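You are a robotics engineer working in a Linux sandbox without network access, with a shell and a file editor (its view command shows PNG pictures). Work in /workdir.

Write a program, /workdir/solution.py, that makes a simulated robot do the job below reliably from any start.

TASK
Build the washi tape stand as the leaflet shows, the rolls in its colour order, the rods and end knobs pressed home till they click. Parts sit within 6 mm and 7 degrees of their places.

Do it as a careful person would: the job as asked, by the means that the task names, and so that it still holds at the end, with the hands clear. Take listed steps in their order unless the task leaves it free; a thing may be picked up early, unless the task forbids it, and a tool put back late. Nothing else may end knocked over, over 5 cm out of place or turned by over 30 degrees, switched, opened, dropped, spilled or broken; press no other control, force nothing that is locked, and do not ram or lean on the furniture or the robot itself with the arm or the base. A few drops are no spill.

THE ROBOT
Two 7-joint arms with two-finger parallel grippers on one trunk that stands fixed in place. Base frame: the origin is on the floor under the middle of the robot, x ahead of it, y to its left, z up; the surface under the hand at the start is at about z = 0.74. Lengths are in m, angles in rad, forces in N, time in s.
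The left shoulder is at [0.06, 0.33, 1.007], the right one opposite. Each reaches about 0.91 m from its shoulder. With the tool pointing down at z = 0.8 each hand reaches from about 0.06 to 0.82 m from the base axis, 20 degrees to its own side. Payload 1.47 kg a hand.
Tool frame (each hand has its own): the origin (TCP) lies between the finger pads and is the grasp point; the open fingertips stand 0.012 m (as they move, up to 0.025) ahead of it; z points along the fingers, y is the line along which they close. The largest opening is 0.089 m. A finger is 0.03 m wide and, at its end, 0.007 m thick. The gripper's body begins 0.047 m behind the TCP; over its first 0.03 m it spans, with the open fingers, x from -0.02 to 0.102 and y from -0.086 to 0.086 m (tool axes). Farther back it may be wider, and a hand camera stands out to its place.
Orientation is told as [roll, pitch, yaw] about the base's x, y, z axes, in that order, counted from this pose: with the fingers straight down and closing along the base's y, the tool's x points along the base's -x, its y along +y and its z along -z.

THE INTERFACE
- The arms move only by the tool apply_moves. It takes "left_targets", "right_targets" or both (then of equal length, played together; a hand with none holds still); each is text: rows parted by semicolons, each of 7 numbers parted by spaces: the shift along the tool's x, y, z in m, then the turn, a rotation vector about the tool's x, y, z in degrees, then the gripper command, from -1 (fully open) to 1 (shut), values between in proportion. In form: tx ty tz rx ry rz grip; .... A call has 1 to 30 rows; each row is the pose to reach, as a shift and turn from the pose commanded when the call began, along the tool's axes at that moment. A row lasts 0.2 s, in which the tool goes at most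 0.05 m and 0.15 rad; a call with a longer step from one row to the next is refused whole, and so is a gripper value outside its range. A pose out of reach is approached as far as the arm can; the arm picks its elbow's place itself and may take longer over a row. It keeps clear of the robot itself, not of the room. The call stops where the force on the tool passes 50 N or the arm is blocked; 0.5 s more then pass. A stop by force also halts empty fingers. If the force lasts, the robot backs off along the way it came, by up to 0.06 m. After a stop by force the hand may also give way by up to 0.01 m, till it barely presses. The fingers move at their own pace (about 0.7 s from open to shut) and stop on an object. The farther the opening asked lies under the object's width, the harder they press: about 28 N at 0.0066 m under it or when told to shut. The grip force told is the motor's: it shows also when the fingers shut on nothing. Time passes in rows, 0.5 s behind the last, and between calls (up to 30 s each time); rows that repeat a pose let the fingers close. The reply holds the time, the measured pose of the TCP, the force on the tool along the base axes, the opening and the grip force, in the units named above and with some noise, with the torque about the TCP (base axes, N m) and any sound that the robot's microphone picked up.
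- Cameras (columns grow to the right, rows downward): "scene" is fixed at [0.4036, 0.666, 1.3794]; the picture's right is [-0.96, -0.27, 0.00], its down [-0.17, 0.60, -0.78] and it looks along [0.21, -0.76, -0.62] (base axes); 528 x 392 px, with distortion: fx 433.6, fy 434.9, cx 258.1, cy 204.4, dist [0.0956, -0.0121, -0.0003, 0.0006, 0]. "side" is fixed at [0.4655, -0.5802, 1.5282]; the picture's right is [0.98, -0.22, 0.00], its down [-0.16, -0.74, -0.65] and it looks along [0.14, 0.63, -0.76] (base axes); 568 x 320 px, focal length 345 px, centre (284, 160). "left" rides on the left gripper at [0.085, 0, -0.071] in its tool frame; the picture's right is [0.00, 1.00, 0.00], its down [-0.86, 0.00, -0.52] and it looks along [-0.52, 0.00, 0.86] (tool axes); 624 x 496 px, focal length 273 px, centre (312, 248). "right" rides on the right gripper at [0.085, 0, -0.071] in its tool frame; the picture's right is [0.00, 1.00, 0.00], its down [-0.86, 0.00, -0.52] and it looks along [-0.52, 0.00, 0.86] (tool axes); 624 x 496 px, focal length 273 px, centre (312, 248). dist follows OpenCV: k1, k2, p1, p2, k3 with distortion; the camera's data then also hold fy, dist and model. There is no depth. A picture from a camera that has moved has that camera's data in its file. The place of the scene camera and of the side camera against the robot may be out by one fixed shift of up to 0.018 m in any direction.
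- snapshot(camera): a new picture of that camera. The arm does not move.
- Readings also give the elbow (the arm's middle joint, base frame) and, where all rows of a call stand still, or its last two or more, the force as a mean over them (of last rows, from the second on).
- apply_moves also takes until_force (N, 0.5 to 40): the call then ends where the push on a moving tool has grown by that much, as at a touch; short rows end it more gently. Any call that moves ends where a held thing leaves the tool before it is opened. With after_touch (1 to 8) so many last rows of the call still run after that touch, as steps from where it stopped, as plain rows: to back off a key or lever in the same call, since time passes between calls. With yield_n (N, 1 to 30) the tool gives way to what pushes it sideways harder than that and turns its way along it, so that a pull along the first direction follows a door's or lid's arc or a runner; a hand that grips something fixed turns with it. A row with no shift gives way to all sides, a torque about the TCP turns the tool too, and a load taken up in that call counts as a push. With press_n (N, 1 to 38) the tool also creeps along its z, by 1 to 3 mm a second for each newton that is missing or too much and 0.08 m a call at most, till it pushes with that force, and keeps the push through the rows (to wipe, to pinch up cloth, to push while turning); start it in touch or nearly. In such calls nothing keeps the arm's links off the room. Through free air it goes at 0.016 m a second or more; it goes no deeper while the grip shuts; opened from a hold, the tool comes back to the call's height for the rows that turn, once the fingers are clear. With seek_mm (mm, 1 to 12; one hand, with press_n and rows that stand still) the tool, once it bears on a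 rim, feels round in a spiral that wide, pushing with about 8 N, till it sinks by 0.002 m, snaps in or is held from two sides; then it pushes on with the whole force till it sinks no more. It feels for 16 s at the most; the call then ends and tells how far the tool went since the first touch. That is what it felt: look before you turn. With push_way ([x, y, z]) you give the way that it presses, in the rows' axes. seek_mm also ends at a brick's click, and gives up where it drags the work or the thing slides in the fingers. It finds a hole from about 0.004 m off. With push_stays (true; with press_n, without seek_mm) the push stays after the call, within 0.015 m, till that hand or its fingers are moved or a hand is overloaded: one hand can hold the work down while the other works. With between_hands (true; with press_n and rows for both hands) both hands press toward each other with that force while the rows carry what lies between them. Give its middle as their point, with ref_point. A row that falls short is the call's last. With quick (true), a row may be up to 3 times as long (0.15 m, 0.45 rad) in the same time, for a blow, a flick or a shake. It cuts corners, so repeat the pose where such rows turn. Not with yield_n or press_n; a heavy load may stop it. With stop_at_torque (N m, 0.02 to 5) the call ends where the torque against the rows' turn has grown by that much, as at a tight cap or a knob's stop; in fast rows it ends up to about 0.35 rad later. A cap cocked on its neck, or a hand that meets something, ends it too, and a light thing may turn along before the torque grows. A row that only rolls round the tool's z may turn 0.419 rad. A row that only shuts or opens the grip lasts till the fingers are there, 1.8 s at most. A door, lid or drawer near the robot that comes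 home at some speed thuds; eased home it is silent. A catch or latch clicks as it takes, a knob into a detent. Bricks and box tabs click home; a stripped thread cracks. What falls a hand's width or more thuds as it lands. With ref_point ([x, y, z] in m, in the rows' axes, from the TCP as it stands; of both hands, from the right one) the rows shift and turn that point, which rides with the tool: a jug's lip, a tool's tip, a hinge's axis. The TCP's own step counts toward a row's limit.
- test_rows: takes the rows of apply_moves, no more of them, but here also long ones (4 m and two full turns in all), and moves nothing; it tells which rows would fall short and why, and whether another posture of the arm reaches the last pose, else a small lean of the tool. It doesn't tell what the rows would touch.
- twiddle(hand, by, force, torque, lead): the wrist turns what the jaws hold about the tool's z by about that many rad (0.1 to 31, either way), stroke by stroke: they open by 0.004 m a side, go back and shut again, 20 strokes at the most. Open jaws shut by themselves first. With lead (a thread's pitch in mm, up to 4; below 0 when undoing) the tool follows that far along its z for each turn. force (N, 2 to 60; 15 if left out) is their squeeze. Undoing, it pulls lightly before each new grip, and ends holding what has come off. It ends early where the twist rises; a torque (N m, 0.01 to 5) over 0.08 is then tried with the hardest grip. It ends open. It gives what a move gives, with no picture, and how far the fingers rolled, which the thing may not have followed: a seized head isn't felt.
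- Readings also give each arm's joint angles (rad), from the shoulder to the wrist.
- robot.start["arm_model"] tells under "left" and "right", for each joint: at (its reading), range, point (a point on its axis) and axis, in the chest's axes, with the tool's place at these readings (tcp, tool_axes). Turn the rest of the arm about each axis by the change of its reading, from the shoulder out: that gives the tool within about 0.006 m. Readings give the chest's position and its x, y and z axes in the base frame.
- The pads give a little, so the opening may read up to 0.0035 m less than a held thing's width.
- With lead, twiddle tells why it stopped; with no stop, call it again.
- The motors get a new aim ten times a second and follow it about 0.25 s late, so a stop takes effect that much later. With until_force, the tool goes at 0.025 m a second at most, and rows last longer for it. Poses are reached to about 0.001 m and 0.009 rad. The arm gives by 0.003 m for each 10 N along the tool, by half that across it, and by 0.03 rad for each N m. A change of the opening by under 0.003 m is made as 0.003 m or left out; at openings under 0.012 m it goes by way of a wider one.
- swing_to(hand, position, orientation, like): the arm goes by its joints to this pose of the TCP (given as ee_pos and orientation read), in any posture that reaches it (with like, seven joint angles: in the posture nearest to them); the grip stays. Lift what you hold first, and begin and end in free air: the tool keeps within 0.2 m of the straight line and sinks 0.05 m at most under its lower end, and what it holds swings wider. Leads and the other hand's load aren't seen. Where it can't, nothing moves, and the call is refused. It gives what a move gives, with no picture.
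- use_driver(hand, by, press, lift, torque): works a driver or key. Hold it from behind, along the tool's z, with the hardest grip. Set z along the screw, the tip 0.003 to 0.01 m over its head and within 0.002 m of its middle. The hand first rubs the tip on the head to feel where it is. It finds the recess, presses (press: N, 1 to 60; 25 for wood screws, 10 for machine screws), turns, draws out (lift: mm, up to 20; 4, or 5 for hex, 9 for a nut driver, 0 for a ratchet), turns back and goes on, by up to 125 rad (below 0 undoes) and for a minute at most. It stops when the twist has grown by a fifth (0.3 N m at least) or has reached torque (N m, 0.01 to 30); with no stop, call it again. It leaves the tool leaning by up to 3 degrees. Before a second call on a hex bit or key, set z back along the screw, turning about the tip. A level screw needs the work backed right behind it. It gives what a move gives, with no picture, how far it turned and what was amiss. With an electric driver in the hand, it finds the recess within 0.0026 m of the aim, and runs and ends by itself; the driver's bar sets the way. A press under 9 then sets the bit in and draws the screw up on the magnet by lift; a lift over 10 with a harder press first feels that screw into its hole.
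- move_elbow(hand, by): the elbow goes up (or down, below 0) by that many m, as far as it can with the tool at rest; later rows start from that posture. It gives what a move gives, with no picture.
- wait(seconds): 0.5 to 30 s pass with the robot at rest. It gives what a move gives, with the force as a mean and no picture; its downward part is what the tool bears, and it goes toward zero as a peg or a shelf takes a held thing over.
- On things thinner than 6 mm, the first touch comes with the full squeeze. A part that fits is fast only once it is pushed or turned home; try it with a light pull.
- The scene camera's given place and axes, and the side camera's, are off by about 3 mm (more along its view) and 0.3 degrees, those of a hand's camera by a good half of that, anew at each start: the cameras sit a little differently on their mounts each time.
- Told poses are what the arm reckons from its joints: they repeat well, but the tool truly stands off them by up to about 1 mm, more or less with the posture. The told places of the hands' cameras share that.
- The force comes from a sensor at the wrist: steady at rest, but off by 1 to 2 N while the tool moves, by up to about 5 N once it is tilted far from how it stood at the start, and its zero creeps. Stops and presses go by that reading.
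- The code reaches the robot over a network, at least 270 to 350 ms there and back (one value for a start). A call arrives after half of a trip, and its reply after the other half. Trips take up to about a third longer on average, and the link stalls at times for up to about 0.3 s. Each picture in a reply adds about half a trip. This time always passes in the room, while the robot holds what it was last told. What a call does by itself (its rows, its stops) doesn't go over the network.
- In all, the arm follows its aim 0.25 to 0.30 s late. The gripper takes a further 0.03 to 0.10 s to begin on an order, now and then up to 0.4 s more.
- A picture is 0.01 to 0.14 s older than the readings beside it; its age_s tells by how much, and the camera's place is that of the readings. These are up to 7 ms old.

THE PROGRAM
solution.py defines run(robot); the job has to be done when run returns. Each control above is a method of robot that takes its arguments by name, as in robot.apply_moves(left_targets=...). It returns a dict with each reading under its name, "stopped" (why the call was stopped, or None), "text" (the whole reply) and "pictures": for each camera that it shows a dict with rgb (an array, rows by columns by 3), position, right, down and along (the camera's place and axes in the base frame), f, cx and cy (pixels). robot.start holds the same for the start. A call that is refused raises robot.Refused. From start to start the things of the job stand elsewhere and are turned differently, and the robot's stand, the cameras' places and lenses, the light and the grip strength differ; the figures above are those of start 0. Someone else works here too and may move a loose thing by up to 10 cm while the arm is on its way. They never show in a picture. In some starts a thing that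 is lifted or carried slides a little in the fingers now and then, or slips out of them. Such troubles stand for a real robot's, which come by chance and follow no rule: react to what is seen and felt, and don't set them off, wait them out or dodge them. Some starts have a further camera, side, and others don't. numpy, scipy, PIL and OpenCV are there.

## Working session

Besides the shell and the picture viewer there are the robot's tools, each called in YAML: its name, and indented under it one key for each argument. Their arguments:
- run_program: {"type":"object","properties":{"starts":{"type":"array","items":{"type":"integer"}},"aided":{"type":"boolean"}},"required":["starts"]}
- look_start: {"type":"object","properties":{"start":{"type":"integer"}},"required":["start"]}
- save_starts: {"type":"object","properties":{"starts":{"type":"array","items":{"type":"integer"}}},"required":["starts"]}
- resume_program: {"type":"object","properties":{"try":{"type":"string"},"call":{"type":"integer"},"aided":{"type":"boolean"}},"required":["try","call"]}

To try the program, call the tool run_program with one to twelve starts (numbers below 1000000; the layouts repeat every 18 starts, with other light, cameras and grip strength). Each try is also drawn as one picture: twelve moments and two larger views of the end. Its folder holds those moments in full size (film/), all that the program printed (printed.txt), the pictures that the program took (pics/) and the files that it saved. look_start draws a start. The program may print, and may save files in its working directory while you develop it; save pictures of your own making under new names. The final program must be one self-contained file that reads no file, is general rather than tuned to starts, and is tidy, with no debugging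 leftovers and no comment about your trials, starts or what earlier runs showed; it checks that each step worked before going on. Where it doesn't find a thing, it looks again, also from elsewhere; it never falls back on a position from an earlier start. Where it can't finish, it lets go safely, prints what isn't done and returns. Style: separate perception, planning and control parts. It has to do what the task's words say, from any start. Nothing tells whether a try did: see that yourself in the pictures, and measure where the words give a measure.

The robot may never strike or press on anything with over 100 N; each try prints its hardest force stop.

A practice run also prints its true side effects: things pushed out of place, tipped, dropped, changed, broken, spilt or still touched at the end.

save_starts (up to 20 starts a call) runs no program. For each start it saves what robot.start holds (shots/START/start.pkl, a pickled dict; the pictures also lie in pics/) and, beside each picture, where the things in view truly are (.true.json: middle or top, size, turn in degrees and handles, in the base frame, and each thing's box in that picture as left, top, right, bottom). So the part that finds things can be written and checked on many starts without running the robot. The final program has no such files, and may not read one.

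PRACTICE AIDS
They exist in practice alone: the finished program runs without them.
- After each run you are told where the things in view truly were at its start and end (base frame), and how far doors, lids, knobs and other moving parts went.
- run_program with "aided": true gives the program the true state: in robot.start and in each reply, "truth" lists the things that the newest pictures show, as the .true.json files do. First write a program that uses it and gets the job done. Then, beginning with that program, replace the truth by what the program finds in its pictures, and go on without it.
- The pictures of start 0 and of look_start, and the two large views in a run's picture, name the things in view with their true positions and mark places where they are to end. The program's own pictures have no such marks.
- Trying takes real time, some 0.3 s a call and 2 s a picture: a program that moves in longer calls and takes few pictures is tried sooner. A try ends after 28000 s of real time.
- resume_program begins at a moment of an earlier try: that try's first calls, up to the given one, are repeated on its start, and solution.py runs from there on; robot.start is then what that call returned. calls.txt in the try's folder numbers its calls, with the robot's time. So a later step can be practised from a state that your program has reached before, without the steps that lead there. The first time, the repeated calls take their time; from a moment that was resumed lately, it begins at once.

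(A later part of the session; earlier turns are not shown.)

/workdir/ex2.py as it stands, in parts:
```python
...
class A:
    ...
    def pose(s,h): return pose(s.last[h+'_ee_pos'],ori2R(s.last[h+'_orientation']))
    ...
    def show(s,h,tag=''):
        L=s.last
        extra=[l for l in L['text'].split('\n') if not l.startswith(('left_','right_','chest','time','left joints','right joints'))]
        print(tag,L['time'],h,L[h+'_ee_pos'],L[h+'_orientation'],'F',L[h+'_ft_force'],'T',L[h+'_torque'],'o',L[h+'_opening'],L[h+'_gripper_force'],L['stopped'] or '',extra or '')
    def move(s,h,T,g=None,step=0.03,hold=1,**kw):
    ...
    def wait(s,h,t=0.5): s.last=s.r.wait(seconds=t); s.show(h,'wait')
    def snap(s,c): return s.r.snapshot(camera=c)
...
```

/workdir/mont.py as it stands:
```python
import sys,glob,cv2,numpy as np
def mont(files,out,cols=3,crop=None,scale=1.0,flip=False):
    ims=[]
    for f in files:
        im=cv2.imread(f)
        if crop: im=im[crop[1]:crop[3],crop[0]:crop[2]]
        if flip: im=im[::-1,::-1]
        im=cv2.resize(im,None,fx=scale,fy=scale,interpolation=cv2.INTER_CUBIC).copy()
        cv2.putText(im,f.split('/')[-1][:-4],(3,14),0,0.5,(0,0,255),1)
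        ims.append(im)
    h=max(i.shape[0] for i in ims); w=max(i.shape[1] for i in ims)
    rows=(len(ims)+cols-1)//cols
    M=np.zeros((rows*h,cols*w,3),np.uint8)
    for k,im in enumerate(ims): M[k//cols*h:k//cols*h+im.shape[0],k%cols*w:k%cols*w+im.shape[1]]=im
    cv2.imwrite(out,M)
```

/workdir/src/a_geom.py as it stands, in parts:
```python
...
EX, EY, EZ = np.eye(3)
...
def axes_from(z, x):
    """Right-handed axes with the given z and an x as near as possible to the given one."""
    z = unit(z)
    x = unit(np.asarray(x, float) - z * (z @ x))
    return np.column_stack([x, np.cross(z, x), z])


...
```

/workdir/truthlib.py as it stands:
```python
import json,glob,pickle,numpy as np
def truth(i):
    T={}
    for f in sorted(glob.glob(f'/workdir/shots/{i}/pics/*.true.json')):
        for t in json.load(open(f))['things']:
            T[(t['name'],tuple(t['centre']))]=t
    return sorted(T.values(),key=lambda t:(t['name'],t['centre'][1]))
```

View /workdir/start0/pics/000_scene.png

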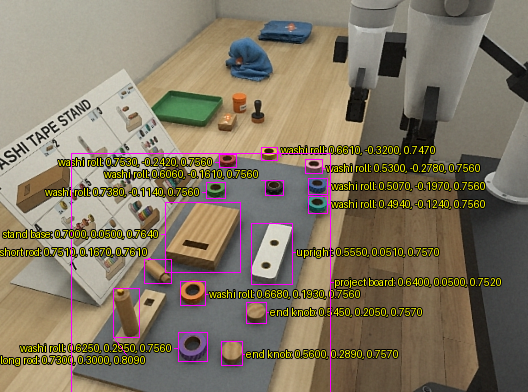

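```bash
cd /workdir; cat exp_rod.py; tail -30 solution.py; ls runs/012_start10 runs/012_start10/pics | head -80; cat runs/012_start10/printed.txt | cut -c1-260; cat runs/012_start10/calls.txt | cut -c1-160 | tail -40
```

```text
"""Builds the washi tape stand: upright, two rods, nine rolls in colour order, two end knobs."""
import cv2
import numpy as np
from scipy import ndimage
from scipy.optimize import least_squares
from scipy.spatial.transform import Rotation

# ======================================================================================
# Geometry helpers
# ======================================================================================

EX, EY, EZ = np.eye(3)
TOOL_DOWN = np.diag([-1.0, 1.0, -1.0])
HANDS = ("left", "right")


def unit(v):
    v = np.asarray(v, float)
    return v / np.linalg.norm(v, axis=-1, keepdims=True)


def rot(vector):
    return Rotation.from_rotvec(vector).as_matrix()


def rotvec(matrix):
    return Rotation.from_matrix(matrix).as_rotvec()


def pose(position=(0, 0, 0), axes=np.eye(3)):
    T = np.eye(4)
    T[:3, :3], T[:3, 3] = axes, position
    return T


def inverse(T):
    return pose(-T[:3, :3].T @ T[:3, 3], T[:3, :3].T)


def apply(T, points):
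    return np.asarray(points, float) @ T[:3, :3].T + T[:3, 3]


def shifted(T, shift):
    return pose(T[:3, 3] + shift, T[:3, :3])


def axes_from(z, x):
    """Right-handed axes with the given z and an x as near as possible to the given one."""
    z = unit(z)
    x = unit(np.asarray(x, float) - z * (z @ x))
    return np.column_stack([x, np.cross(z, x), z])


def heading(angle):
    return np.array([np.cos(angle), np.sin(angle), 0.0])


def turn_between(a, b):
    """The smallest rotation that takes direction a to direction b."""
    axis = np.cross(unit(a), unit(b))
    size = np.linalg.norm(axis)
    return np.eye(3) if size < 1e-9 else rot(axis / size * np.arctan2(size, unit(a) @ unit(b)))


def blend(A, B, share):
    return pose(A[:3, 3] + share * (B[:3, 3] - A[:3, 3]),
                A[:3, :3] @ rot(share * rotvec(A[:3, :3].T @ B[:3, :3])))


def gap(A, B):
    """Distance and angle between two poses."""
    return np.linalg.norm(A[:3, 3] - B[:3, 3]), np.linalg.norm(rotvec(A[:3, :3].T @ B[:3, :3]))


def other(hand):
    return HANDS[1 - HANDS.index(hand)]


class Arm:
    """Forward and inverse kinematics of one arm, for many postures at once."""

    def __init__(self, start, hand):
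        model = start["arm_model"][hand]
        chest = pose(start["chest position"], np.array(start["chest axes"]).T)
        self.rest = np.array(model["at"])
        self.low, self.high = np.array(model["range"]).T
        self.points = apply(chest, model["point"])
        self.axes = unit(np.array(model["axis"]) @ chest[:3, :3].T)
        axes = np.array(model["tool_axes"])
        self.tool = chest @ pose(model["tcp"], axes_from(axes[2], axes[0]))
        self.cross = np.array([np.cross(np.eye(3), a) for a in self.axes])

    def forward(self, q):
        """Tool poses, joint points and joint axes for the postures q (n x 7)."""
        q = np.atleast_2d(q)
        R, t = np.tile(np.eye(3), (len(q), 1, 1)), np.zeros((len(q), 3))
        points, axes = np.empty((2, len(q), 7, 3))
        for j, K in enumerate(self.cross):
            points[:, j], axes[:, j] = R @ self.points[j] + t, R @ self.axes[j]
            angle = (q[:, j] - self.rest[j])[:, None, None]
            R = R @ (np.eye(3) + np.sin(angle) * K + (1 - np.cos(angle)) * (K @ K))
            t = points[:, j] - R @ self.points[j]
        T = np.tile(np.eye(4), (len(q), 1, 1))
        T[:, :3, :3], T[:, :3, 3] = R @ self.tool[:3, :3], R @ self.tool[:3, 3] + t
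        return T, points, axes

    @staticmethod
    def jacobian(T, points, axes):
        linear = np.cross(axes, T[:, None, :3, 3] - points)
        return np.concatenate([linear, 0.25 * axes], 2).transpose(0, 2, 1)

    def solve(self, targets, seeds, rounds=40, margin=0.08):
        """Postures near the seeds that reach the targets, and which of them do."""
        q = np.array(np.atleast_2d(seeds), float)
        targets = np.broadcast_to(targets, (len(q), 4, 4))
        for step in range(rounds + 1):
            T, points, axes = self.forward(q)
            turn = Rotation.from_matrix(targets[:, :3, :3] @ T[:, :3, :3].transpose(0, 2, 1)).as_rotvec()
            error = np.concatenate([targets[:, :3, 3] - T[:, :3, 3], 0.25 * turn], 1)
            size = np.linalg.norm(error, axis=1)
            if step == rounds or size.max() < 2e-5:
                return q, size < 3e-4
            J = self.jacobian(T, points, axes)
            damping = (1e-5 + 0.03 * size ** 2)[:, None, None] * np.eye(6)
            dq = (J.transpose(0, 2, 1) @ np.linalg.solve(J @ J.transpose(0, 2, 1) + damping, error[..., None]))[..., 0]
            q += dq / np.maximum(1, np.abs(dq).max(1, keepdims=True) / 0.5)
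            spin = [0, 2, 4, 6]
            q[:, spin] = (q[:, spin] + np.pi) % (2 * np.pi) - np.pi
            q = np.clip(q, self.low + margin, self.high - margin)

    def agility(self, q):
        """The smallest singular value of the Jacobian: near zero, the arm cannot move freely."""
        return np.linalg.svd(self.jacobian(*self.forward(q)), compute_uv=False)[:, -1]

    def room(self, q):
        """How far the tightest joint is from its end."""
        return np.minimum(q - self.low, self.high - q).min(-1)

np.set_printoptions(precision=4,suppress=True,linewidth=200)
def ori2R(o): return Rotation.from_euler('xyz',o).as_matrix()@TOOL_DOWN
def R2ori(R): return Rotation.from_matrix(R@TOOL_DOWN).as_euler('xyz')
class A:
    def __init__(s,robot):
        s.r=robot; s.last=robot.start; s.g={'left':-1,'right':-1}; s.arms={h:Arm(robot.start,h) for h in HANDS}
    def pose(s,h): return pose(s.last[h+'_ee_pos'],ori2R(s.last[h+'_orientation']))
    def q(s,h): return np.array(s.last[h+'_joint angles'])
    def show(s,h,tag=''):
        L=s.last
        extra=[l for l in L['text'].split('\n') if not l.startswith(('left_','right_','chest','time','left joints','right joints'))]
        print(tag,L['time'],h,L[h+'_ee_pos'],L[h+'_orientation'],'F',L[h+'_ft_force'],'T',L[h+'_torque'],'o',L[h+'_opening'],L[h+'_gripper_force'],L['stopped'] or '',extra or '')
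    def move(s,h,T,g=None,step=0.03,hold=1,**kw):
        if g is not None: s.g[h]=g
        g=s.g[h]
        D=inverse(s.pose(h))@T; d=D[:3,3]; rv=rotvec(D[:3,:3])
        n=int(min(30-hold,max(1,np.ceil(np.linalg.norm(d)/step),np.ceil(np.linalg.norm(rv)/0.12))))
        rows=[' '.join('%.5f'%v for v in [*(d*k/n),*np.degrees(rv*k/n),g]) for k in range(1,n+1)]
        rows+=[rows[-1]]*hold
        s.last=s.r.apply_moves(**{h+'_targets':'; '.join(rows)},**kw)
        s.show(h,'move')
        return s.last
    def rel(s,h,d,**kw): return s.move(h,shifted(s.pose(h),d),**kw)
    def rows(s,h,n=10,**kw):
        s.last=s.r.apply_moves(**{h+'_targets':'; '.join(['0 0 0 0 0 0 %.4f'%s.g[h]]*n)},**kw); s.show(h,'rows')
    def grip(s,h,g):
        s.g[h]=g
        s.last=s.r.apply_moves(**{h+'_targets':'0 0 0 0 0 0 %.4f'%g})
        s.show(h,'grip')
    def open(s,h,w): s.grip(h,1-2*w/0.089)
    def wait(s,h,t=0.5): s.last=s.r.wait(seconds=t); s.show(h,'wait')
    def snap(s,c): return s.r.snapshot(camera=c)
    def truth(s,name,c='scene'):
        r=[t for t in s.snap(c)['truth'] if t['name'] in name]
        for t in r: print('   truth',t['name'],t['centre'],t['yaw'],t['tilt'],t['foot_top_z'])
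        return r
    def best(s,h,T,n=200):
        a=s.arms[h]; rng=np.random.default_rng(0)
        seeds=rng.uniform([-1.5,-0.8,-1.2,1,-2,0,-3],[1.5,0.8,1.2,2.6,2,2,3],(n,7))
        q,ok=a.solve(T,seeds); q=q[ok]
        el=a.forward(q)[1][:,3,2]
        sc=np.minimum(a.agility(q)/0.1,1)+np.minimum(a.room(q)/0.5,1)+np.minimum((el-1.0)/0.2,1)-0.05*np.abs(q[:,[0,2,4]]).sum(1)-0.05*np.abs(q-s.q(h)).sum(1)
        return q[sc.argmax()]
    def swing(s,h,T):
        q=s.best(h,T)
        s.last=s.r.swing_to(hand=h,position=[float(v) for v in T[:3,3]],orientation=[float(v) for v in R2ori(T[:3,:3])],like=[float(v) for v in q])
        s.show(h,'swing'); print('    like',q,'got',s.q(h),'err',gap(T,s.pose(h)))
import warnings; warnings.simplefilter('ignore')
def run(robot):
    a=A(robot); a.g['right']=1
    b=np.array([0.45,0,0.764])
    a.open('right',0.07)
    a.rel('right',[0,-0.05,0.0])
    a.rel('right',[-0.05,-0.03,0.12])
    a.truth(['upright'],'right')
    z=heading(0.6); R=axes_from(z,EZ)
    p=np.array([0.48,0.25,0.830])-0.008*z
    a.swing('left',pose([0.25,0.55,1.05],TOOL_DOWN))
    a.swing('right',pose(p-0.06*z+[0,0,0.13],R))
    a.move('right',pose(p-0.06*z,R),g=-0.2)
    a.snap('right')
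    a.move('right',pose(p,R),step=0.01)
    a.grip('right',1)
    a.truth(['long rod'],'right')
    a.rel('right',[0,0,0.03],step=0.005)
    a.rel('right',[0,0,0.14])
    a.truth(['long rod'],'right')
    R=axes_from(-EZ,-EY)
    p=np.array([b[0],b[1]+0.040-0.065,0.814+0.008])
    a.swing('right',pose(p+[0,-0.1,0.15],R))
    a.move('right',pose(p+[0,-0.03,0.0],R))
    a.truth(['long rod','upright'],'right')
    RL=axes_from([0,-1,-1],-EZ); pl=np.array([b[0],b[1]+0.056,0.819])
    a.swing('left',pose(pl+[0,0.1,0.12],RL))
    a.move('left',pose(pl+[0,0.04,0.03],RL),g=-0.6)
    a.snap('left')
    a.move('left',pose(pl,RL),step=0.01)
    a.grip('left',1)
    a.truth(['long rod','upright','stand base'],'right')
    a.snap('scene')
        s.show(h,'grip')
    def open(s,h,w): s.grip(h,1-2*w/0.089)
    def wait(s,h,t=0.5): s.last=s.r.wait(seconds=t); s.show(h,'wait')
    def snap(s,c): return s.r.snapshot(camera=c)
    def truth(s,name,c='scene'):
        r=[t for t in s.snap(c)['truth'] if t['name'] in name]
        for t in r: print('   truth',t['name'],t['centre'],t['yaw'],t['tilt'],t['foot_top_z'])
        return r
    def best(s,h,T,n=200):
        a=s.arms[h]; rng=np.random.default_rng(0)
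        seeds=rng.uniform([-1.5,-0.8,-1.2,1,-2,0,-3],[1.5,0.8,1.2,2.6,2,2,3],(n,7))
        q,ok=a.solve(T,seeds); q=q[ok]
        el=a.forward(q)[1][:,3,2]
        sc=np.minimum(a.agility(q)/0.1,1)+np.minimum(a.room(q)/0.5,1)+np.minimum((el-1.0)/0.2,1)-0.05*np.abs(q[:,[0,2,4]]).sum(1)-0.05*np.abs(q-s.q(h)).sum(1)
        return q[sc.argmax()]
    def swing(s,h,T):
        q=s.best(h,T)
        s.last=s.r.swing_to(hand=h,position=[float(v) for v in T[:3,3]],orientation=[float(v) for v in R2ori(T[:3,:3])],like=[float(v) for v in q])
        s.show(h,'swing'); print('    like',q,'got',s.q(h),'err',gap(T,s.pose(h)))
import warnings; warnings.simplefilter('ignore')
def run(robot):
    a=A(robot); a.g={'left':1,'right':1}
    a.last=robot.wait(seconds=0.5)
    R=axes_from(-EZ,-EY)
    a.move('right',pose([0.4503,0.0,0.8935],R),step=0.005)
    a.truth(['short rod','upright'],'right')
    for k in range(14):
        a.last=robot.apply_moves(right_targets='-0.001 0 0 0 0 0 1; -0.002 0 0 0 0 0 1; -0.002 0 0 0 0 0 1; -0.002 0 0 0 0 0 1'); a.show('right'); print('     L',a.last['left_ee_pos'],a.last['left_ft_force'])
        if np.linalg.norm(a.last['right_ft_force'])>30: break
    a.truth(['short rod','upright','stand base'],'right')
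runs/012_start10:
calls.txt
film
film.png
pics
printed.txt
solution.py

runs/012_start10/pics:
081_right.json
081_right.png
100_right.json
100_right.png
move 101.5 right [0.4507, 0.001, 0.8934] [-0.002, 0.0, 1.571] F [0.0, -0.4, -0.2] T [0.05, 0.0, -0.01] o 0.0241 27.6  
   truth upright [0.45, 0.048, 0.832] 170.0 90 [0.756, 0.908]
   truth short rod [0.451, 0.003, 0.878] 1.0 89 [0.86, 0.895]
 103.7 right [0.4508, 0.0022, 0.8933] [-0.002, 0.0, 1.571] F [0.2, -0.1, -0.1] T [0.03, 0.03, 0.0] o 0.0241 27.8  
     L [0.4498, 0.0559, 0.8833] [-0.1, 0.3, 0.2]
 105.4 right [0.4505, 0.0041, 0.8935] [-0.002, 0.0, 1.571] F [0.1, -0.3, 0.0] T [0.05, 0.0, -0.01] o 0.0241 28.5  
     L [0.4498, 0.0559, 0.8833] [0.1, 0.3, 0.2]
 107.1 right [0.4508, 0.0046, 0.8933] [0.0, 0.002, 1.571] F [-0.5, -3.6, 0.9] T [-0.02, 0.05, 0.03] o 0.0241 28.3  
     L [0.4501, 0.0564, 0.8831] [0.2, 2.3, 0.0]
 108.8 right [0.4512, 0.0055, 0.8934] [0.0, 0.004, 1.571] F [-1.0, -6.2, 1.6] T [0.05, 0.05, 0.06] o 0.0241 28.0  
     L [0.45, 0.0572, 0.8833] [0.3, 4.0, 0.2]
 110.5 right [0.4512, 0.0062, 0.8937] [0.002, 0.005, 1.569] F [-1.6, -8.1, 2.3] T [-0.01, 0.02, 0.07] o 0.0241 27.8  
     L [0.4503, 0.0579, 0.8833] [-0.1, 5.0, 0.1]
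 112.2 right [0.4515, 0.0073, 0.8936] [0.002, 0.007, 1.569] F [-1.8, -10.3, 2.8] T [-0.03, 0.03, 0.09] o 0.0241 27.7  
     L [0.4504, 0.0587, 0.8833] [0.2, 6.3, 0.3]
 113.9 right [0.4519, 0.0082, 0.8938] [0.001, 0.009, 1.567] F [-2.0, -11.6, 3.3] T [-0.06, 0.03, 0.1] o 0.0241 28.1  
     L [0.4509, 0.0597, 0.8833] [0.3, 7.7, 0.0]
 115.6 right [0.4522, 0.0092, 0.8936] [0.001, 0.011, 1.567] F [-1.6, -13.5, 3.6] T [-0.08, 0.05, 0.1] o 0.0241 27.7  
     L [0.451, 0.0607, 0.8832] [0.2, 9.1, 0.3]
 117.3 right [0.4526, 0.0102, 0.8937] [0.002, 0.012, 1.566] F [-1.6, -15.4, 4.5] T [-0.04, 0.08, 0.11] o 0.0241 27.8  
     L [0.4514, 0.0615, 0.8832] [0.2, 10.4, 0.1]
 119.0 right [0.453, 0.0111, 0.8934] [0.002, 0.012, 1.566] F [-1.5, -16.9, 4.9] T [-0.08, 0.05, 0.11] o 0.0241 27.6  
     L [0.4518, 0.0622, 0.8833] [0.1, 11.5, 0.4]
 120.7 right [0.4531, 0.0123, 0.8935] [0.002, 0.014, 1.564] F [-1.5, -18.3, 5.4] T [-0.1, 0.04, 0.11] o 0.0241 27.6  
     L [0.4519, 0.0631, 0.8834] [0.1, 13.0, 0.4]
 122.4 right [0.4536, 0.0132, 0.8934] [0.002, 0.016, 1.564] F [-1.6, -20.3, 5.5] T [-0.1, 0.04, 0.12] o 0.0241 27.9  
     L [0.4524, 0.0643, 0.8833] [0.3, 14.5, 0.5]
 124.1 right [0.4539, 0.0145, 0.8932] [0.002, 0.017, 1.562] F [-1.5, -21.4, 5.7] T [-0.16, 0.04, 0.13] o 0.0241 27.8  
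     L [0.4528, 0.0653, 0.8834] [0.3, 16.3, 0.5]
 125.8 right [0.4546, 0.0156, 0.8933] [0.002, 0.021, 1.561] F [-1.2, -22.8, 4.5] T [-0.22, 0.05, 0.12] o 0.0241 28.2  
     L [0.453, 0.0663, 0.8832] [0.1, 17.7, 0.6]
   truth upright [0.454, 0.058, 0.832] -93.0 88 [0.756, 0.908]
   truth short rod [0.454, 0.017, 0.878] 1.0 89 [0.86, 0.896]
   truth stand base [0.454, 0.008, 0.764] -89.0 0 [0.749, 0.78]
36 59.8 s apply_moves
37 61.3 s apply_moves
38 63.4 s apply_moves
39 63.8 s snapshot
40 65.6 s swing_to
41 72.1 s swing_to
42 74.4 s apply_moves
43 76.7 s apply_moves
44 77.0 s snapshot
45 79.7 s apply_moves
46 81.0 s apply_moves
47 81.4 s snapshot
48 84.1 s apply_moves
49 84.4 s snapshot
50 86.7 s apply_moves
51 88.4 s apply_moves
52 88.8 s snapshot
53 91.3 s swing_to
54 93.4 s apply_moves
55 93.7 s snapshot
56 96.0 s apply_moves
57 98.0 s apply_moves
58 99.4 s wait
59 101.5 s apply_moves
60 101.8 s snapshot
61 103.7 s apply_moves
62 105.4 s apply_moves
63 107.1 s apply_moves
64 108.8 s apply_moves
65 110.5 s apply_moves
66 112.2 s apply_moves
67 113.9 s apply_moves
68 115.6 s apply_moves
69 117.3 s apply_moves
70 119.0 s apply_moves
71 120.7 s apply_moves
72 122.4 s apply_moves
73 124.1 s apply_moves
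74 125.8 s apply_moves
75 126.2 s snapshot
```

```bash
cd /workdir; python -c "
from truthlib import *
for t in truth(10): print(t)
"; ls runs/004_start10/pics runs/005_start10/pics runs/007_start10/pics runs/009_start10/pics runs/011_start10/pics | grep png | tr '\n' ' '
```

```text
{'name': 'end knob', 'centre': [0.295, 0.155, 0.757], 'size': [0.034, 0.034, 0.017], 'yaw': 90.0, 'tilt': 0, 'foot_top_z': [0.749, 0.766], 'box': [310, 247, 332, 265]}
{'name': 'end knob', 'centre': [0.295, 0.23, 0.757], 'size': [0.034, 0.034, 0.017], 'yaw': 90.0, 'tilt': 0, 'foot_top_z': [0.749, 0.766], 'box': [293, 268, 318, 288]}
{'name': 'long rod', 'centre': [0.48, 0.25, 0.809], 'size': [0.024, 0.024, 0.113], 'yaw': 90.0, 'tilt': 0, 'foot_top_z': [0.753, 0.866], 'box': [174, 191, 194, 259]}
{'name': 'project board', 'centre': [0.39, 0.0, 0.752], 'size': [0.66, 0.3, 0.025], 'yaw': -90.0, 'tilt': 0, 'foot_top_z': [0.74, 0.765], 'box': [118, 171, 400, 320]}
{'name': 'short rod', 'centre': [0.53, 0.076, 0.761], 'size': [0.024, 0.024, 0.068], 'yaw': 75.0, 'tilt': 90, 'foot_top_z': [0.749, 0.773], 'box': [204, 205, 227, 225]}
{'name': 'stand base', 'centre': [0.45, 0.0, 0.764], 'size': [0.16, 0.1, 0.031], 'yaw': -90.0, 'tilt': 0, 'foot_top_z': [0.749, 0.78], 'box': [229, 186, 307, 231]}
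{'name': 'upright', 'centre': [0.305, 0.001, 0.757], 'size': [0.152, 0.05, 0.016], 'yaw': -90.0, 'tilt': 0, 'foot_top_z': [0.749, 0.765], 'box': [317, 203, 362, 242]}
{'name': 'washi roll', 'centre': [0.507, -0.335, 0.755], 'size': [0.045, 0.045, 0.015], 'yaw': -162.0, 'tilt': 22, 'foot_top_z': [0.738, 0.773], 'box': [292, 165, 309, 172]}
{'name': 'washi roll', 'centre': [0.307, -0.329, 0.756], 'size': [0.045, 0.045, 0.015], 'yaw': 141.0, 'tilt': 0, 'foot_top_z': [0.749, 0.764], 'box': [365, 171, 382, 182]}
{'name': 'washi roll', 'centre': [0.414, -0.274, 0.756], 'size': [0.045, 0.045, 0.015], 'yaw': 1.0, 'tilt': 0, 'foot_top_z': [0.749, 0.764], 'box': [318, 172, 336, 183]}
{'name': 'washi roll', 'centre': [0.527, -0.217, 0.756], 'size': [0.045, 0.045, 0.015], 'yaw': -166.0, 'tilt': 0, 'foot_top_z': [0.749, 0.764], 'box': [268, 173, 286, 184]}
{'name': 'washi roll', 'centre': [0.396, -0.14, 0.756], 'size': [0.045, 0.045, 0.015], 'yaw': -30.0, 'tilt': 0, 'foot_top_z': [0.749, 0.764], 'box': [308, 187, 328, 200]}
{'name': 'washi roll', 'centre': [0.48, -0.135, 0.756], 'size': [0.045, 0.045, 0.015], 'yaw': 90.0, 'tilt': 0, 'foot_top_z': [0.749, 0.764], 'box': [273, 184, 292, 189]}
{'name': 'washi roll', 'centre': [0.27, -0.13, 0.756], 'size': [0.045, 0.045, 0.015], 'yaw': -98.0, 'tilt': 0, 'foot_top_z': [0.749, 0.764], 'box': [362, 195, 384, 209]}
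{'name': 'washi roll', 'centre': [0.432, 0.126, 0.756], 'size': [0.045, 0.045, 0.015], 'yaw': 145.0, 'tilt': 0, 'foot_top_z': [0.749, 0.764], 'box': [238, 226, 263, 244]}
{'name': 'washi roll', 'centre': [0.38, 0.21, 0.756], 'size': [0.045, 0.045, 0.015], 'yaw': 10.0, 'tilt': 0, 'foot_top_z': [0.749, 0.764], 'box': [242, 250, 271, 272]}
000_left.png 000_right.png 000_scene.png 000_side.png 004_left.png 006_left.png 009_left.png 011_left.png 014_left.png 016_left.png 020_left.png 022_left.png 025_left.png 028_left.png 030_left.png 033_left.png 000_left.png 000_right.png 000_scene.png 000_side.png 008_left.png 010_left.png 011_right.png 014_left.png 016_left.png 017_right.png 019_left.png 020_right.png 023_left.png 024_right.png 026_left.png 027_right.png 030_left.png 031_right.png 033_left.png 034_right.png 046_scene.png 000_left.png 000_right.png 000_scene.png 000_side.png 006_right.png 009_right.png 012_right.png 017_right.png 021_right.png 022_scene.png 051_right.png 060_right.png 064_right.png 066_right.png 070_right.png 074_left.png 077_right.png 079_scene.png 
```

```bash
cd /workdir; python -c "
from mont import *
mont(['runs/011_start10/pics/077_right.png','runs/012_start10/pics/081_right.png','runs/012_start10/pics/100_right.png'],'v/a.png',3,(212,180,412,440),2.6,True)
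"
```

```text
(no output)
```

View /workdir/v/a.png

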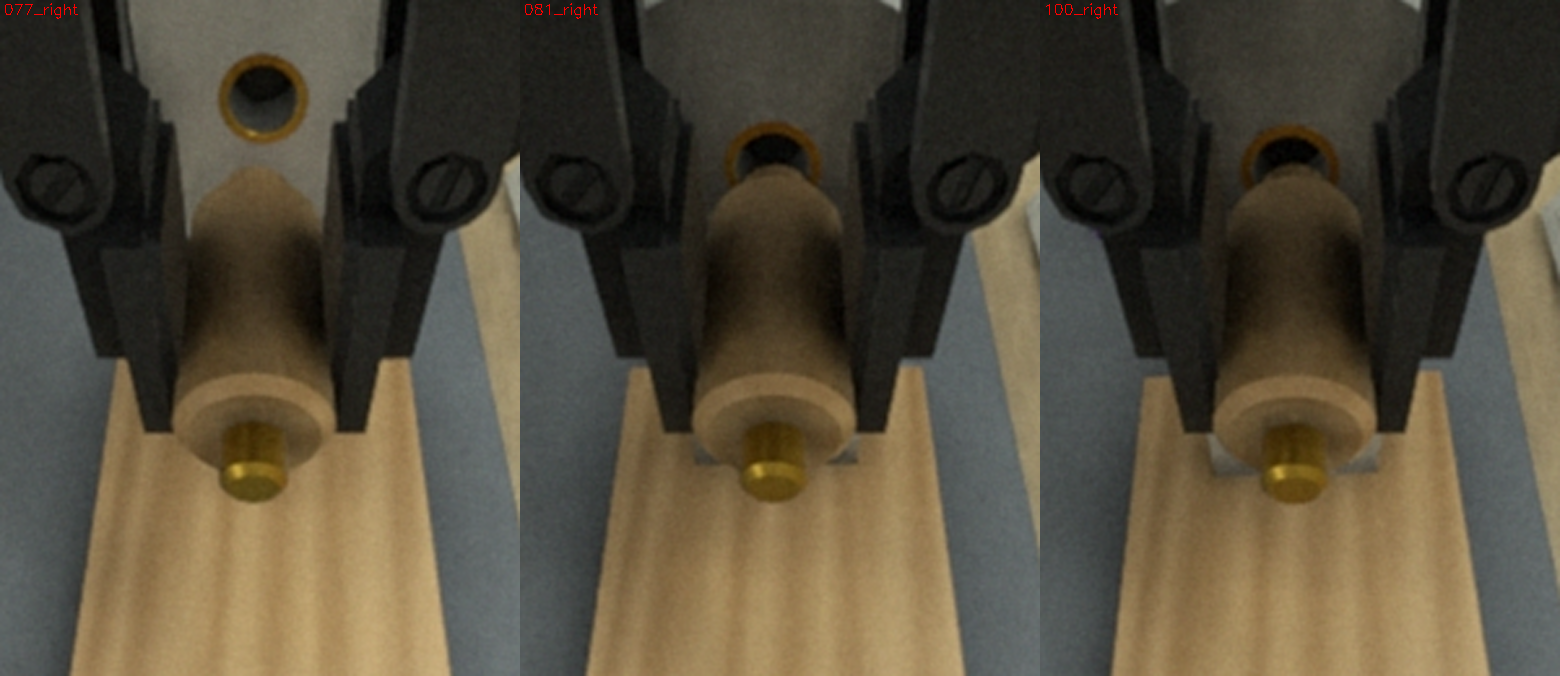

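```bash
cd /workdir; cat src/a_geom.py src/d_kin.py ex2.py > solution.py; cat >> solution.py <<'EOF'
import warnings; warnings.simplefilter('ignore')
def run(robot):
    a=A(robot); a.g={'left':1,'right':1}
    a.last=robot.wait(seconds=0.5)
    R=axes_from(-EZ,-EY)
    a.move('right',pose([0.4503,0.0,0.8965],R),step=0.005)
    a.truth(['short rod','upright'],'right')
    for k in range(16):
        a.last=robot.apply_moves(right_targets='-0.001 0 0 0 0 0 1; -0.002 0 0 0 0 0 1; -0.002 0 0 0 0 0 1; -0.002 0 0 0 0 0 1'); a.show('right'); print('     L',a.last['left_ee_pos'],a.last['left_ft_force'])
        if k==4: a.snap('right')
        if np.linalg.norm(a.last['right_ft_force'])>30: break
    a.truth(['short rod','upright','stand base'],'right')
EOF
```

```text
(no output)
```

resume_program:
  try: "011_start10"
  call: 57
  aided: true

```text
start 10: the program ran to its end; ended at 130 s after 21 calls; force stops 0; side effects: washi upright is still touched; washi short is still touched; picture: runs/013_start10/film.png
truly, at the start (base frame, m): upright middle [0.305, 0.001, 0.757], turned -90.0 degrees; washi roll middle [0.507, -0.335, 0.755], turned -162.0 degrees; washi roll middle [0.432, 0.126, 0.756], turned 145.0 degrees; washi roll middle [0.414, -0.274, 0.756], turned 1.0 degrees; washi roll middle [0.48, -0.135, 0.756], turned 90.0 degrees; washi roll middle [0.27, -0.13, 0.756], turned -98.0 degrees; washi roll middle [0.38, 0.21, 0.756], turned 10.0 degrees; washi roll middle [0.527, -0.217, 0.756], turned -166.0 degrees; washi roll middle [0.396, -0.14, 0.756], turned -30.0 degrees; washi roll middle [0.307, -0.329, 0.756], turned 141.0 degrees; long rod middle [0.48, 0.25, 0.809], turned 90.0 degrees; end knob middle [0.295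, 0.23, 0.757], turned 90.0 degrees; short rod middle [0.53, 0.076, 0.761], turned 75.0 degrees; end knob middle [0.295, 0.155, 0.757], turned 90.0 degrees; stand base middle [0.45, 0.0, 0.764], turned -90.0 degrees; project board middle [0.39, 0.0, 0.752], turned -90.0 degrees
truly, at the end (base frame, m): upright middle [0.453, 0.054, 0.832], turned -96.0 degrees; washi roll middle [0.507, -0.335, 0.755], turned -162.0 degrees; washi roll middle [0.432, 0.126, 0.756], turned 145.0 degrees; washi roll middle [0.414, -0.274, 0.756], turned 1.0 degrees; washi roll middle [0.48, -0.135, 0.756], turned 90.0 degrees; washi roll middle [0.27, -0.13, 0.756], turned -98.0 degrees; washi roll middle [0.38, 0.21, 0.756], turned 10.0 degrees; washi roll middle [0.527, -0.217, 0.756], turned -166.0 degrees; washi roll middle [0.396, -0.14, 0.756], turned -30.0 degrees; washi roll middle [0.307, -0.329, 0.756], turned 141.0 degrees; long rod middle [0.48, 0.25, 0.809], turned 90.0 degrees; end knob middle [0.295, 0.23, 0.757], turned 90.0 degrees; short rod middle [0.453, 0.026, 0.882], turned 1.0 degrees; end knob middle [0.295, 0.155, 0.757], turned 90.0 degrees; stand base middle [0.453, 0.005, 0.764], turned -90.0 degrees; project board middle [0.39, 0.0, 0.752], turned -90.0 degrees
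 0.3, 0.2]
 107.1 right [0.4505, 0.0062, 0.8966] [-0.002, 0.0, 1.571] F [-0.1, 0.0, 0.0] T [0.04, 0.04, 0.01] o 0.0241 27.9  
     L [0.4498, 0.0558, 0.8833] [0.4, 0.3, 0.1]
 108.8 right [0.4505, 0.0087, 0.8966] [-0.002, 0.0, 1.571] F [0.2, -0.5, -0.3] T [0.08, 0.03, 0.0] o 0.0241 27.4  
     L [0.4498, 0.0559, 0.8833] [0.3, 0.5, 0.2]
 110.5 right [0.4505, 0.01, 0.8964] [-0.002, 0.0, 1.571] F [-0.2, -0.4, -0.3] T [0.05, -0.03, 0.0] o 0.0241 27.5  
     L [0.4498, 0.0559, 0.8833] [0.1, 0.5, 0.1]
 112.8 right [0.4507, 0.0121, 0.8962] [-0.002, 0.0, 1.571] F [-0.2, -0.3, -0.3] T [0.05, -0.02, 0.0] o 0.0241 27.9  
     L [0.4498, 0.0559, 0.8833] [0.1, 0.6, 0.3]
 114.5 right [0.4505, 0.0143, 0.8962] [-0.002, 0.0, 1.571] F [-0.1, -0.2, -0.2] T [0.05, 0.01, 0.0] o 0.0241 27.6  
     L [0.4498, 0.0559, 0.8833] [0.2, 0.5, 0.4]
 116.2 right [0.4507, 0.0151, 0.8964] [-0.002, 0.002, 1.571] F [-0.9, -2.9, 0.7] T [0.03, -0.03, 0.01] o 0.0241 28.0  
     L [0.4499, 0.0564, 0.8833] [0.2, 2.1, 0.1]
 117.9 right [0.4508, 0.0161, 0.8965] [0.0, 0.004, 1.571] F [-1.1, -5.3, 1.8] T [0.01, 0.03, 0.03] o 0.0241 27.9  
     L [0.4501, 0.0571, 0.8835] [0.2, 4.0, 0.2]
 119.6 right [0.4509, 0.017, 0.8968] [0.0, 0.005, 1.569] F [-1.8, -7.3, 2.8] T [-0.02, 0.0, 0.04] o 0.0241 27.7  
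     L [0.4503, 0.0578, 0.8833] [0.1, 4.9, 0.3]
 121.3 right [0.4514, 0.0179, 0.8968] [0.002, 0.007, 1.569] F [-2.5, -9.2, 3.1] T [-0.02, 0.04, 0.07] o 0.0241 27.7  
     L [0.4507, 0.0588, 0.8836] [0.5, 5.9, 0.2]
 123.0 right [0.4517, 0.0189, 0.8968] [0.002, 0.009, 1.569] F [-3.1, -10.7, 3.3] T [-0.07, 0.01, 0.1] o 0.0241 27.9  
     L [0.4511, 0.0595, 0.8832] [0.9, 7.2, 0.1]
 124.7 right [0.4523, 0.02, 0.8968] [0.0, 0.009, 1.567] F [-2.6, -12.2, 3.4] T [-0.08, 0.04, 0.1] o 0.0241 27.8  
     L [0.4512, 0.0604, 0.8834] [1.1, 8.5, 0.2]
 126.4 right [0.4528, 0.0209, 0.8968] [0.002, 0.011, 1.567] F [-3.0, -14.1, 3.7] T [-0.07, 0.03, 0.12] o 0.0241 27.6  
     L [0.4518, 0.0615, 0.8835] [1.1, 9.9, 0.1]
 128.1 right [0.453, 0.022, 0.8968] [0.0, 0.012, 1.566] F [-2.8, -15.5, 4.2] T [-0.08, 0.01, 0.1] o 0.0241 28.5  
     L [0.4521, 0.0622, 0.8834] [1.1, 11.2, 0.2]
 129.8 right [0.4529, 0.0232, 0.8969] [0.005, 0.012, 1.559] F [-3.1, -17.2, 4.9] T [-0.09, 0.01, 0.12] o 0.0241 28.0  
     L [0.4523, 0.063, 0.8834] [1.0, 12.5, 0.1]
   truth upright [0.453, 0.054, 0.832] -96.0 89 [0.756, 0.908]
   truth short rod [0.453, 0.026, 0.882] 1.0 89 [0.864, 0.9]
   truth stand base [0.453, 0.005, 0.764] -90.0 0 [0.749, 0.78]
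```

```bash
cd /workdir; tail -3 runs/013_start10/calls.txt; cat src/a_geom.py src/d_kin.py ex2.py > solution.py; cat >> solution.py <<'EOF'
import warnings; warnings.simplefilter('ignore')
def run(robot):
    a=A(robot); a.g={'left':1,'right':1}
    a.last=robot.wait(seconds=0.5)
    for k in range(12):
        dl=a.pose('left')[:3,:3].T@np.array([0,-0.002,0]); dr=a.pose('right')[:3,:3].T@np.array([0,0.001,0])
        f=lambda d:'; '.join(['%.5f %.5f %.5f 0 0 0 1'%tuple(d)]*3)
        a.last=robot.apply_moves(right_targets=f(dr),left_targets=f(dl)); a.show('right'); print('     L',a.last['left_ee_pos'],a.last['left_ft_force'])
        if np.linalg.norm(a.last['right_ft_force'])>40 or 'lick' in a.last['text']: break
    print(a.last['text']); print(a.last.keys())
    a.truth(['short rod','upright','stand base'],'right')
EOF
```

```text
76 128.1 s apply_moves
77 129.8 s apply_moves
78 130.1 s snapshot
```

resume_program:
  try: "013_start10"
  call: 78
  aided: true

```text
start 10: the program ran to its end; ended at 150 s after 14 calls; force stops 0; side effects: washi upright is still touched; washi short is still touched; picture: runs/014_start10/film.png
truly, at the start (base frame, m): upright middle [0.305, 0.001, 0.757], turned -90.0 degrees; washi roll middle [0.507, -0.335, 0.755], turned -162.0 degrees; washi roll middle [0.432, 0.126, 0.756], turned 145.0 degrees; washi roll middle [0.414, -0.274, 0.756], turned 1.0 degrees; washi roll middle [0.48, -0.135, 0.756], turned 90.0 degrees; washi roll middle [0.27, -0.13, 0.756], turned -98.0 degrees; washi roll middle [0.38, 0.21, 0.756], turned 10.0 degrees; washi roll middle [0.527, -0.217, 0.756], turned -166.0 degrees; washi roll middle [0.396, -0.14, 0.756], turned -30.0 degrees; washi roll middle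 [0.307, -0.329, 0.756], turned 141.0 degrees; long rod middle [0.48, 0.25, 0.809], turned 90.0 degrees; end knob middle [0.295, 0.23, 0.757], turned 90.0 degrees; short rod middle [0.53, 0.076, 0.761], turned 75.0 degrees; end knob middle [0.295, 0.155, 0.757], turned 90.0 degrees; stand base middle [0.45, 0.0, 0.764], turned -90.0 degrees; project board middle [0.39, 0.0, 0.752], turned -90.0 degrees
truly, at the end (base frame, m): upright middle [0.457, 0.053, 0.832], turned 156.0 degrees; washi roll middle [0.508, -0.335, 0.755], turned -162.0 degrees; washi roll middle [0.432, 0.126, 0.756], turned 145.0 degrees; washi roll middle [0.414, -0.274, 0.756], turned 1.0 degrees; washi roll middle [0.48, -0.135, 0.756], turned 90.0 degrees; washi roll middle [0.27, -0.13, 0.756], turned -98.0 degrees; washi roll middle [0.38, 0.21, 0.756], turned 10.0 degrees; washi roll middle [0.527, -0.217, 0.756], turned -166.0 degrees; washi roll middle [0.396, -0.14, 0.756], turned -30.0 degrees; washi roll middle [0.307, -0.329, 0.756], turned 141.0 degrees; long rod middle [0.48, 0.25, 0.809], turned 90.0 degrees; end knob middle [0.295, 0.23, 0.757], turned 90.0 degrees; short rod middle [0.457, 0.022, 0.881], turned -1.0 degrees; end knob middle [0.295, 0.155, 0.757], turned 90.0 degrees; stand base middle [0.455, 0.005, 0.764], turned -90.0 degrees; project board middle [0.39, 0.0, 0.752], turned -90.0 degrees
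833] [-2.0, 30.0, 2.1]
 143.7 right [0.4556, 0.0234, 0.896] [0.012, 0.0, 1.559] F [-4.2, -31.5, 8.0] T [0.52, 0.2, 0.41] o 0.0241 28.1  
     L [0.455, 0.0589, 0.8833] [-2.6, 32.3, 2.3]
 145.3 right [0.456, 0.0234, 0.8956] [0.012, -0.004, 1.557] F [-4.4, -34.2, 7.8] T [0.69, 0.19, 0.43] o 0.0241 28.0  
     L [0.4552, 0.0578, 0.8832] [-2.1, 34.7, 1.5]
 146.8 right [0.4564, 0.023, 0.8952] [0.011, -0.007, 1.557] F [-4.4, -34.9, 7.3] T [0.85, 0.15, 0.45] o 0.0241 28.0  
     L [0.4557, 0.0568, 0.8832] [-1.7, 36.1, 1.4]
 148.3 right [0.4569, 0.0227, 0.8949] [0.011, -0.012, 1.557] F [-3.8, -37.0, 7.6] T [1.05, 0.16, 0.51] o 0.0241 28.3  
     L [0.4562, 0.0558, 0.8835] [-2.2, 38.2, 1.3]
 149.8 right [0.4575, 0.0227, 0.8951] [0.012, -0.01, 1.557] F [-4.0, -39.6, 7.5] T [0.98, 0.19, 0.6] o 0.0241 27.8  
     L [0.4567, 0.0556, 0.8835] [-1.9, 41.2, 0.9]
time: 149.8
left_ee_pos: [0.4567, 0.0556, 0.8835]
left_orientation: [-0.016, -0.807, -1.543]
left_ft_force: [-1.9, 41.2, 0.9]
left_mean force: [-1.97, 41.11, 1.05]
left_torque: [-1.09, 0.34, -0.63]
left_opening: 0.05
left_gripper_force: 27.7
left_joint angles: [0.187, 0.077, 0.176, 2.365, 1.206, 0.791, 1.016]
left_elbow: [0.1311, 0.307, 1.2949]
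right_ee_pos: [0.4575, 0.0227, 0.8951]
right_orientation: [0.012, -0.01, 1.557]
right_ft_force: [-4.0, -39.6, 7.5]
right_mean force: [-4.1, -39.13, 7.33]
right_torque: [0.98, 0.19, 0.6]
right_opening: 0.0241
right_gripper_force: 27.8
right_joint angles: [0.66, 0.278, 0.066, 1.902, -0.002, 0.963, 2.307]
right_elbow: [0.161, -0.2473, 1.2738]
left joints allow a turn about the tool's z of: [4.014, -1.92]
right joints allow a turn about the tool's z of: [0.698, -5.934]
chest position: [-0.0001, -0.0001, 1.0069]
chest axes: [[1.0, 0.0, 0.0003], [0.0, 1.0, 0.0], [-0.0003, 0.0, 1.0]]
dict_keys(['stopped', 'text', 'time', 'left_ee_pos', 'left_orientation', 'left_ft_force', 'left_mean force', 'left_torque', 'left_opening', 'left_gripper_force', 'left_joint angles', 'left_elbow', 'right_ee_pos', 'right_orientation', 'right_ft_force', 'right_mean force', 'right_torque', 'right_opening', 'right_gripper_force', 'right_joint angles', 'right_elbow', "left joints allow a turn about the tool's z of", "right joints allow a turn about the tool's z of", 'chest position', 'chest axes', 'truth', 'pictures'])
   truth upright [0.457, 0.053, 0.832] 156.0 90 [0.756, 0.909]
   truth short rod [0.457, 0.022, 0.881] -1.0 91 [0.863, 0.899]
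   truth stand base [0.455, 0.005, 0.764] -90.0 0 [0.749, 0.78]
```

```bash
cd /workdir; cat runs/014_start10/printed.txt | cut -c1-200 | head -30; python -c "
from mont import *
import glob
mont(sorted(glob.glob('runs/013_start10/pics/*png'))+sorted(glob.glob('runs/014_start10/pics/*png')),'v/a.png',4,(212,180,412,440),2.0,True)
"
```

```text
 133.2 right [0.4534, 0.024, 0.8972] [0.005, 0.014, 1.562] F [-3.4, -18.4, 7.0] T [-0.14, 0.07, 0.29] o 0.0241 27.8  
     L [0.4526, 0.0631, 0.8833] [-0.2, 15.3, 1.0]
 134.7 right [0.4536, 0.0237, 0.8971] [0.007, 0.012, 1.562] F [-2.9, -18.9, 7.1] T [-0.09, 0.14, 0.29] o 0.0241 27.8  
     L [0.4528, 0.0627, 0.8834] [-0.6, 18.8, 1.4]
 136.2 right [0.4538, 0.0238, 0.897] [0.008, 0.014, 1.56] F [-3.0, -21.7, 6.3] T [-0.04, 0.1, 0.33] o 0.0241 28.0  
     L [0.453, 0.0627, 0.8835] [-1.8, 22.0, 2.6]
 137.7 right [0.4542, 0.0236, 0.897] [0.01, 0.012, 1.56] F [-4.1, -24.0, 7.2] T [0.01, 0.18, 0.34] o 0.0241 27.6  
     L [0.4534, 0.0624, 0.8836] [-1.7, 24.9, 2.4]
 139.2 right [0.4544, 0.0233, 0.8969] [0.01, 0.01, 1.559] F [-3.2, -26.0, 7.3] T [0.08, 0.15, 0.36] o 0.0241 27.8  
     L [0.4537, 0.0615, 0.8833] [-1.5, 27.0, 2.4]
 140.7 right [0.4551, 0.0231, 0.8967] [0.01, 0.009, 1.559] F [-3.9, -28.5, 7.6] T [0.21, 0.17, 0.39] o 0.0241 28.0  
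     L [0.4542, 0.0602, 0.8833] [-1.9, 29.3, 2.6]
 142.2 right [0.4552, 0.023, 0.8964] [0.011, 0.005, 1.557] F [-3.2, -29.7, 7.7] T [0.3, 0.19, 0.38] o 0.0241 28.0  
     L [0.4543, 0.0596, 0.8833] [-2.0, 30.0, 2.1]
 143.7 right [0.4556, 0.0234, 0.896] [0.012, 0.0, 1.559] F [-4.2, -31.5, 8.0] T [0.52, 0.2, 0.41] o 0.0241 28.1  
     L [0.455, 0.0589, 0.8833] [-2.6, 32.3, 2.3]
 145.3 right [0.456, 0.0234, 0.8956] [0.012, -0.004, 1.557] F [-4.4, -34.2, 7.8] T [0.69, 0.19, 0.43] o 0.0241 28.0  
     L [0.4552, 0.0578, 0.8832] [-2.1, 34.7, 1.5]
 146.8 right [0.4564, 0.023, 0.8952] [0.011, -0.007, 1.557] F [-4.4, -34.9, 7.3] T [0.85, 0.15, 0.45] o 0.0241 28.0  
     L [0.4557, 0.0568, 0.8832] [-1.7, 36.1, 1.4]
 148.3 right [0.4569, 0.0227, 0.8949] [0.011, -0.012, 1.557] F [-3.8, -37.0, 7.6] T [1.05, 0.16, 0.51] o 0.0241 28.3  
     L [0.4562, 0.0558, 0.8835] [-2.2, 38.2, 1.3]
 149.8 right [0.4575, 0.0227, 0.8951] [0.012, -0.01, 1.557] F [-4.0, -39.6, 7.5] T [0.98, 0.19, 0.6] o 0.0241 27.8  
     L [0.4567, 0.0556, 0.8835] [-1.9, 41.2, 0.9]
time: 149.8
left_ee_pos: [0.4567, 0.0556, 0.8835]
left_orientation: [-0.016, -0.807, -1.543]
left_ft_force: [-1.9, 41.2, 0.9]
left_mean force: [-1.97, 41.11, 1.05]
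left_torque: [-1.09, 0.34, -0.63]
```

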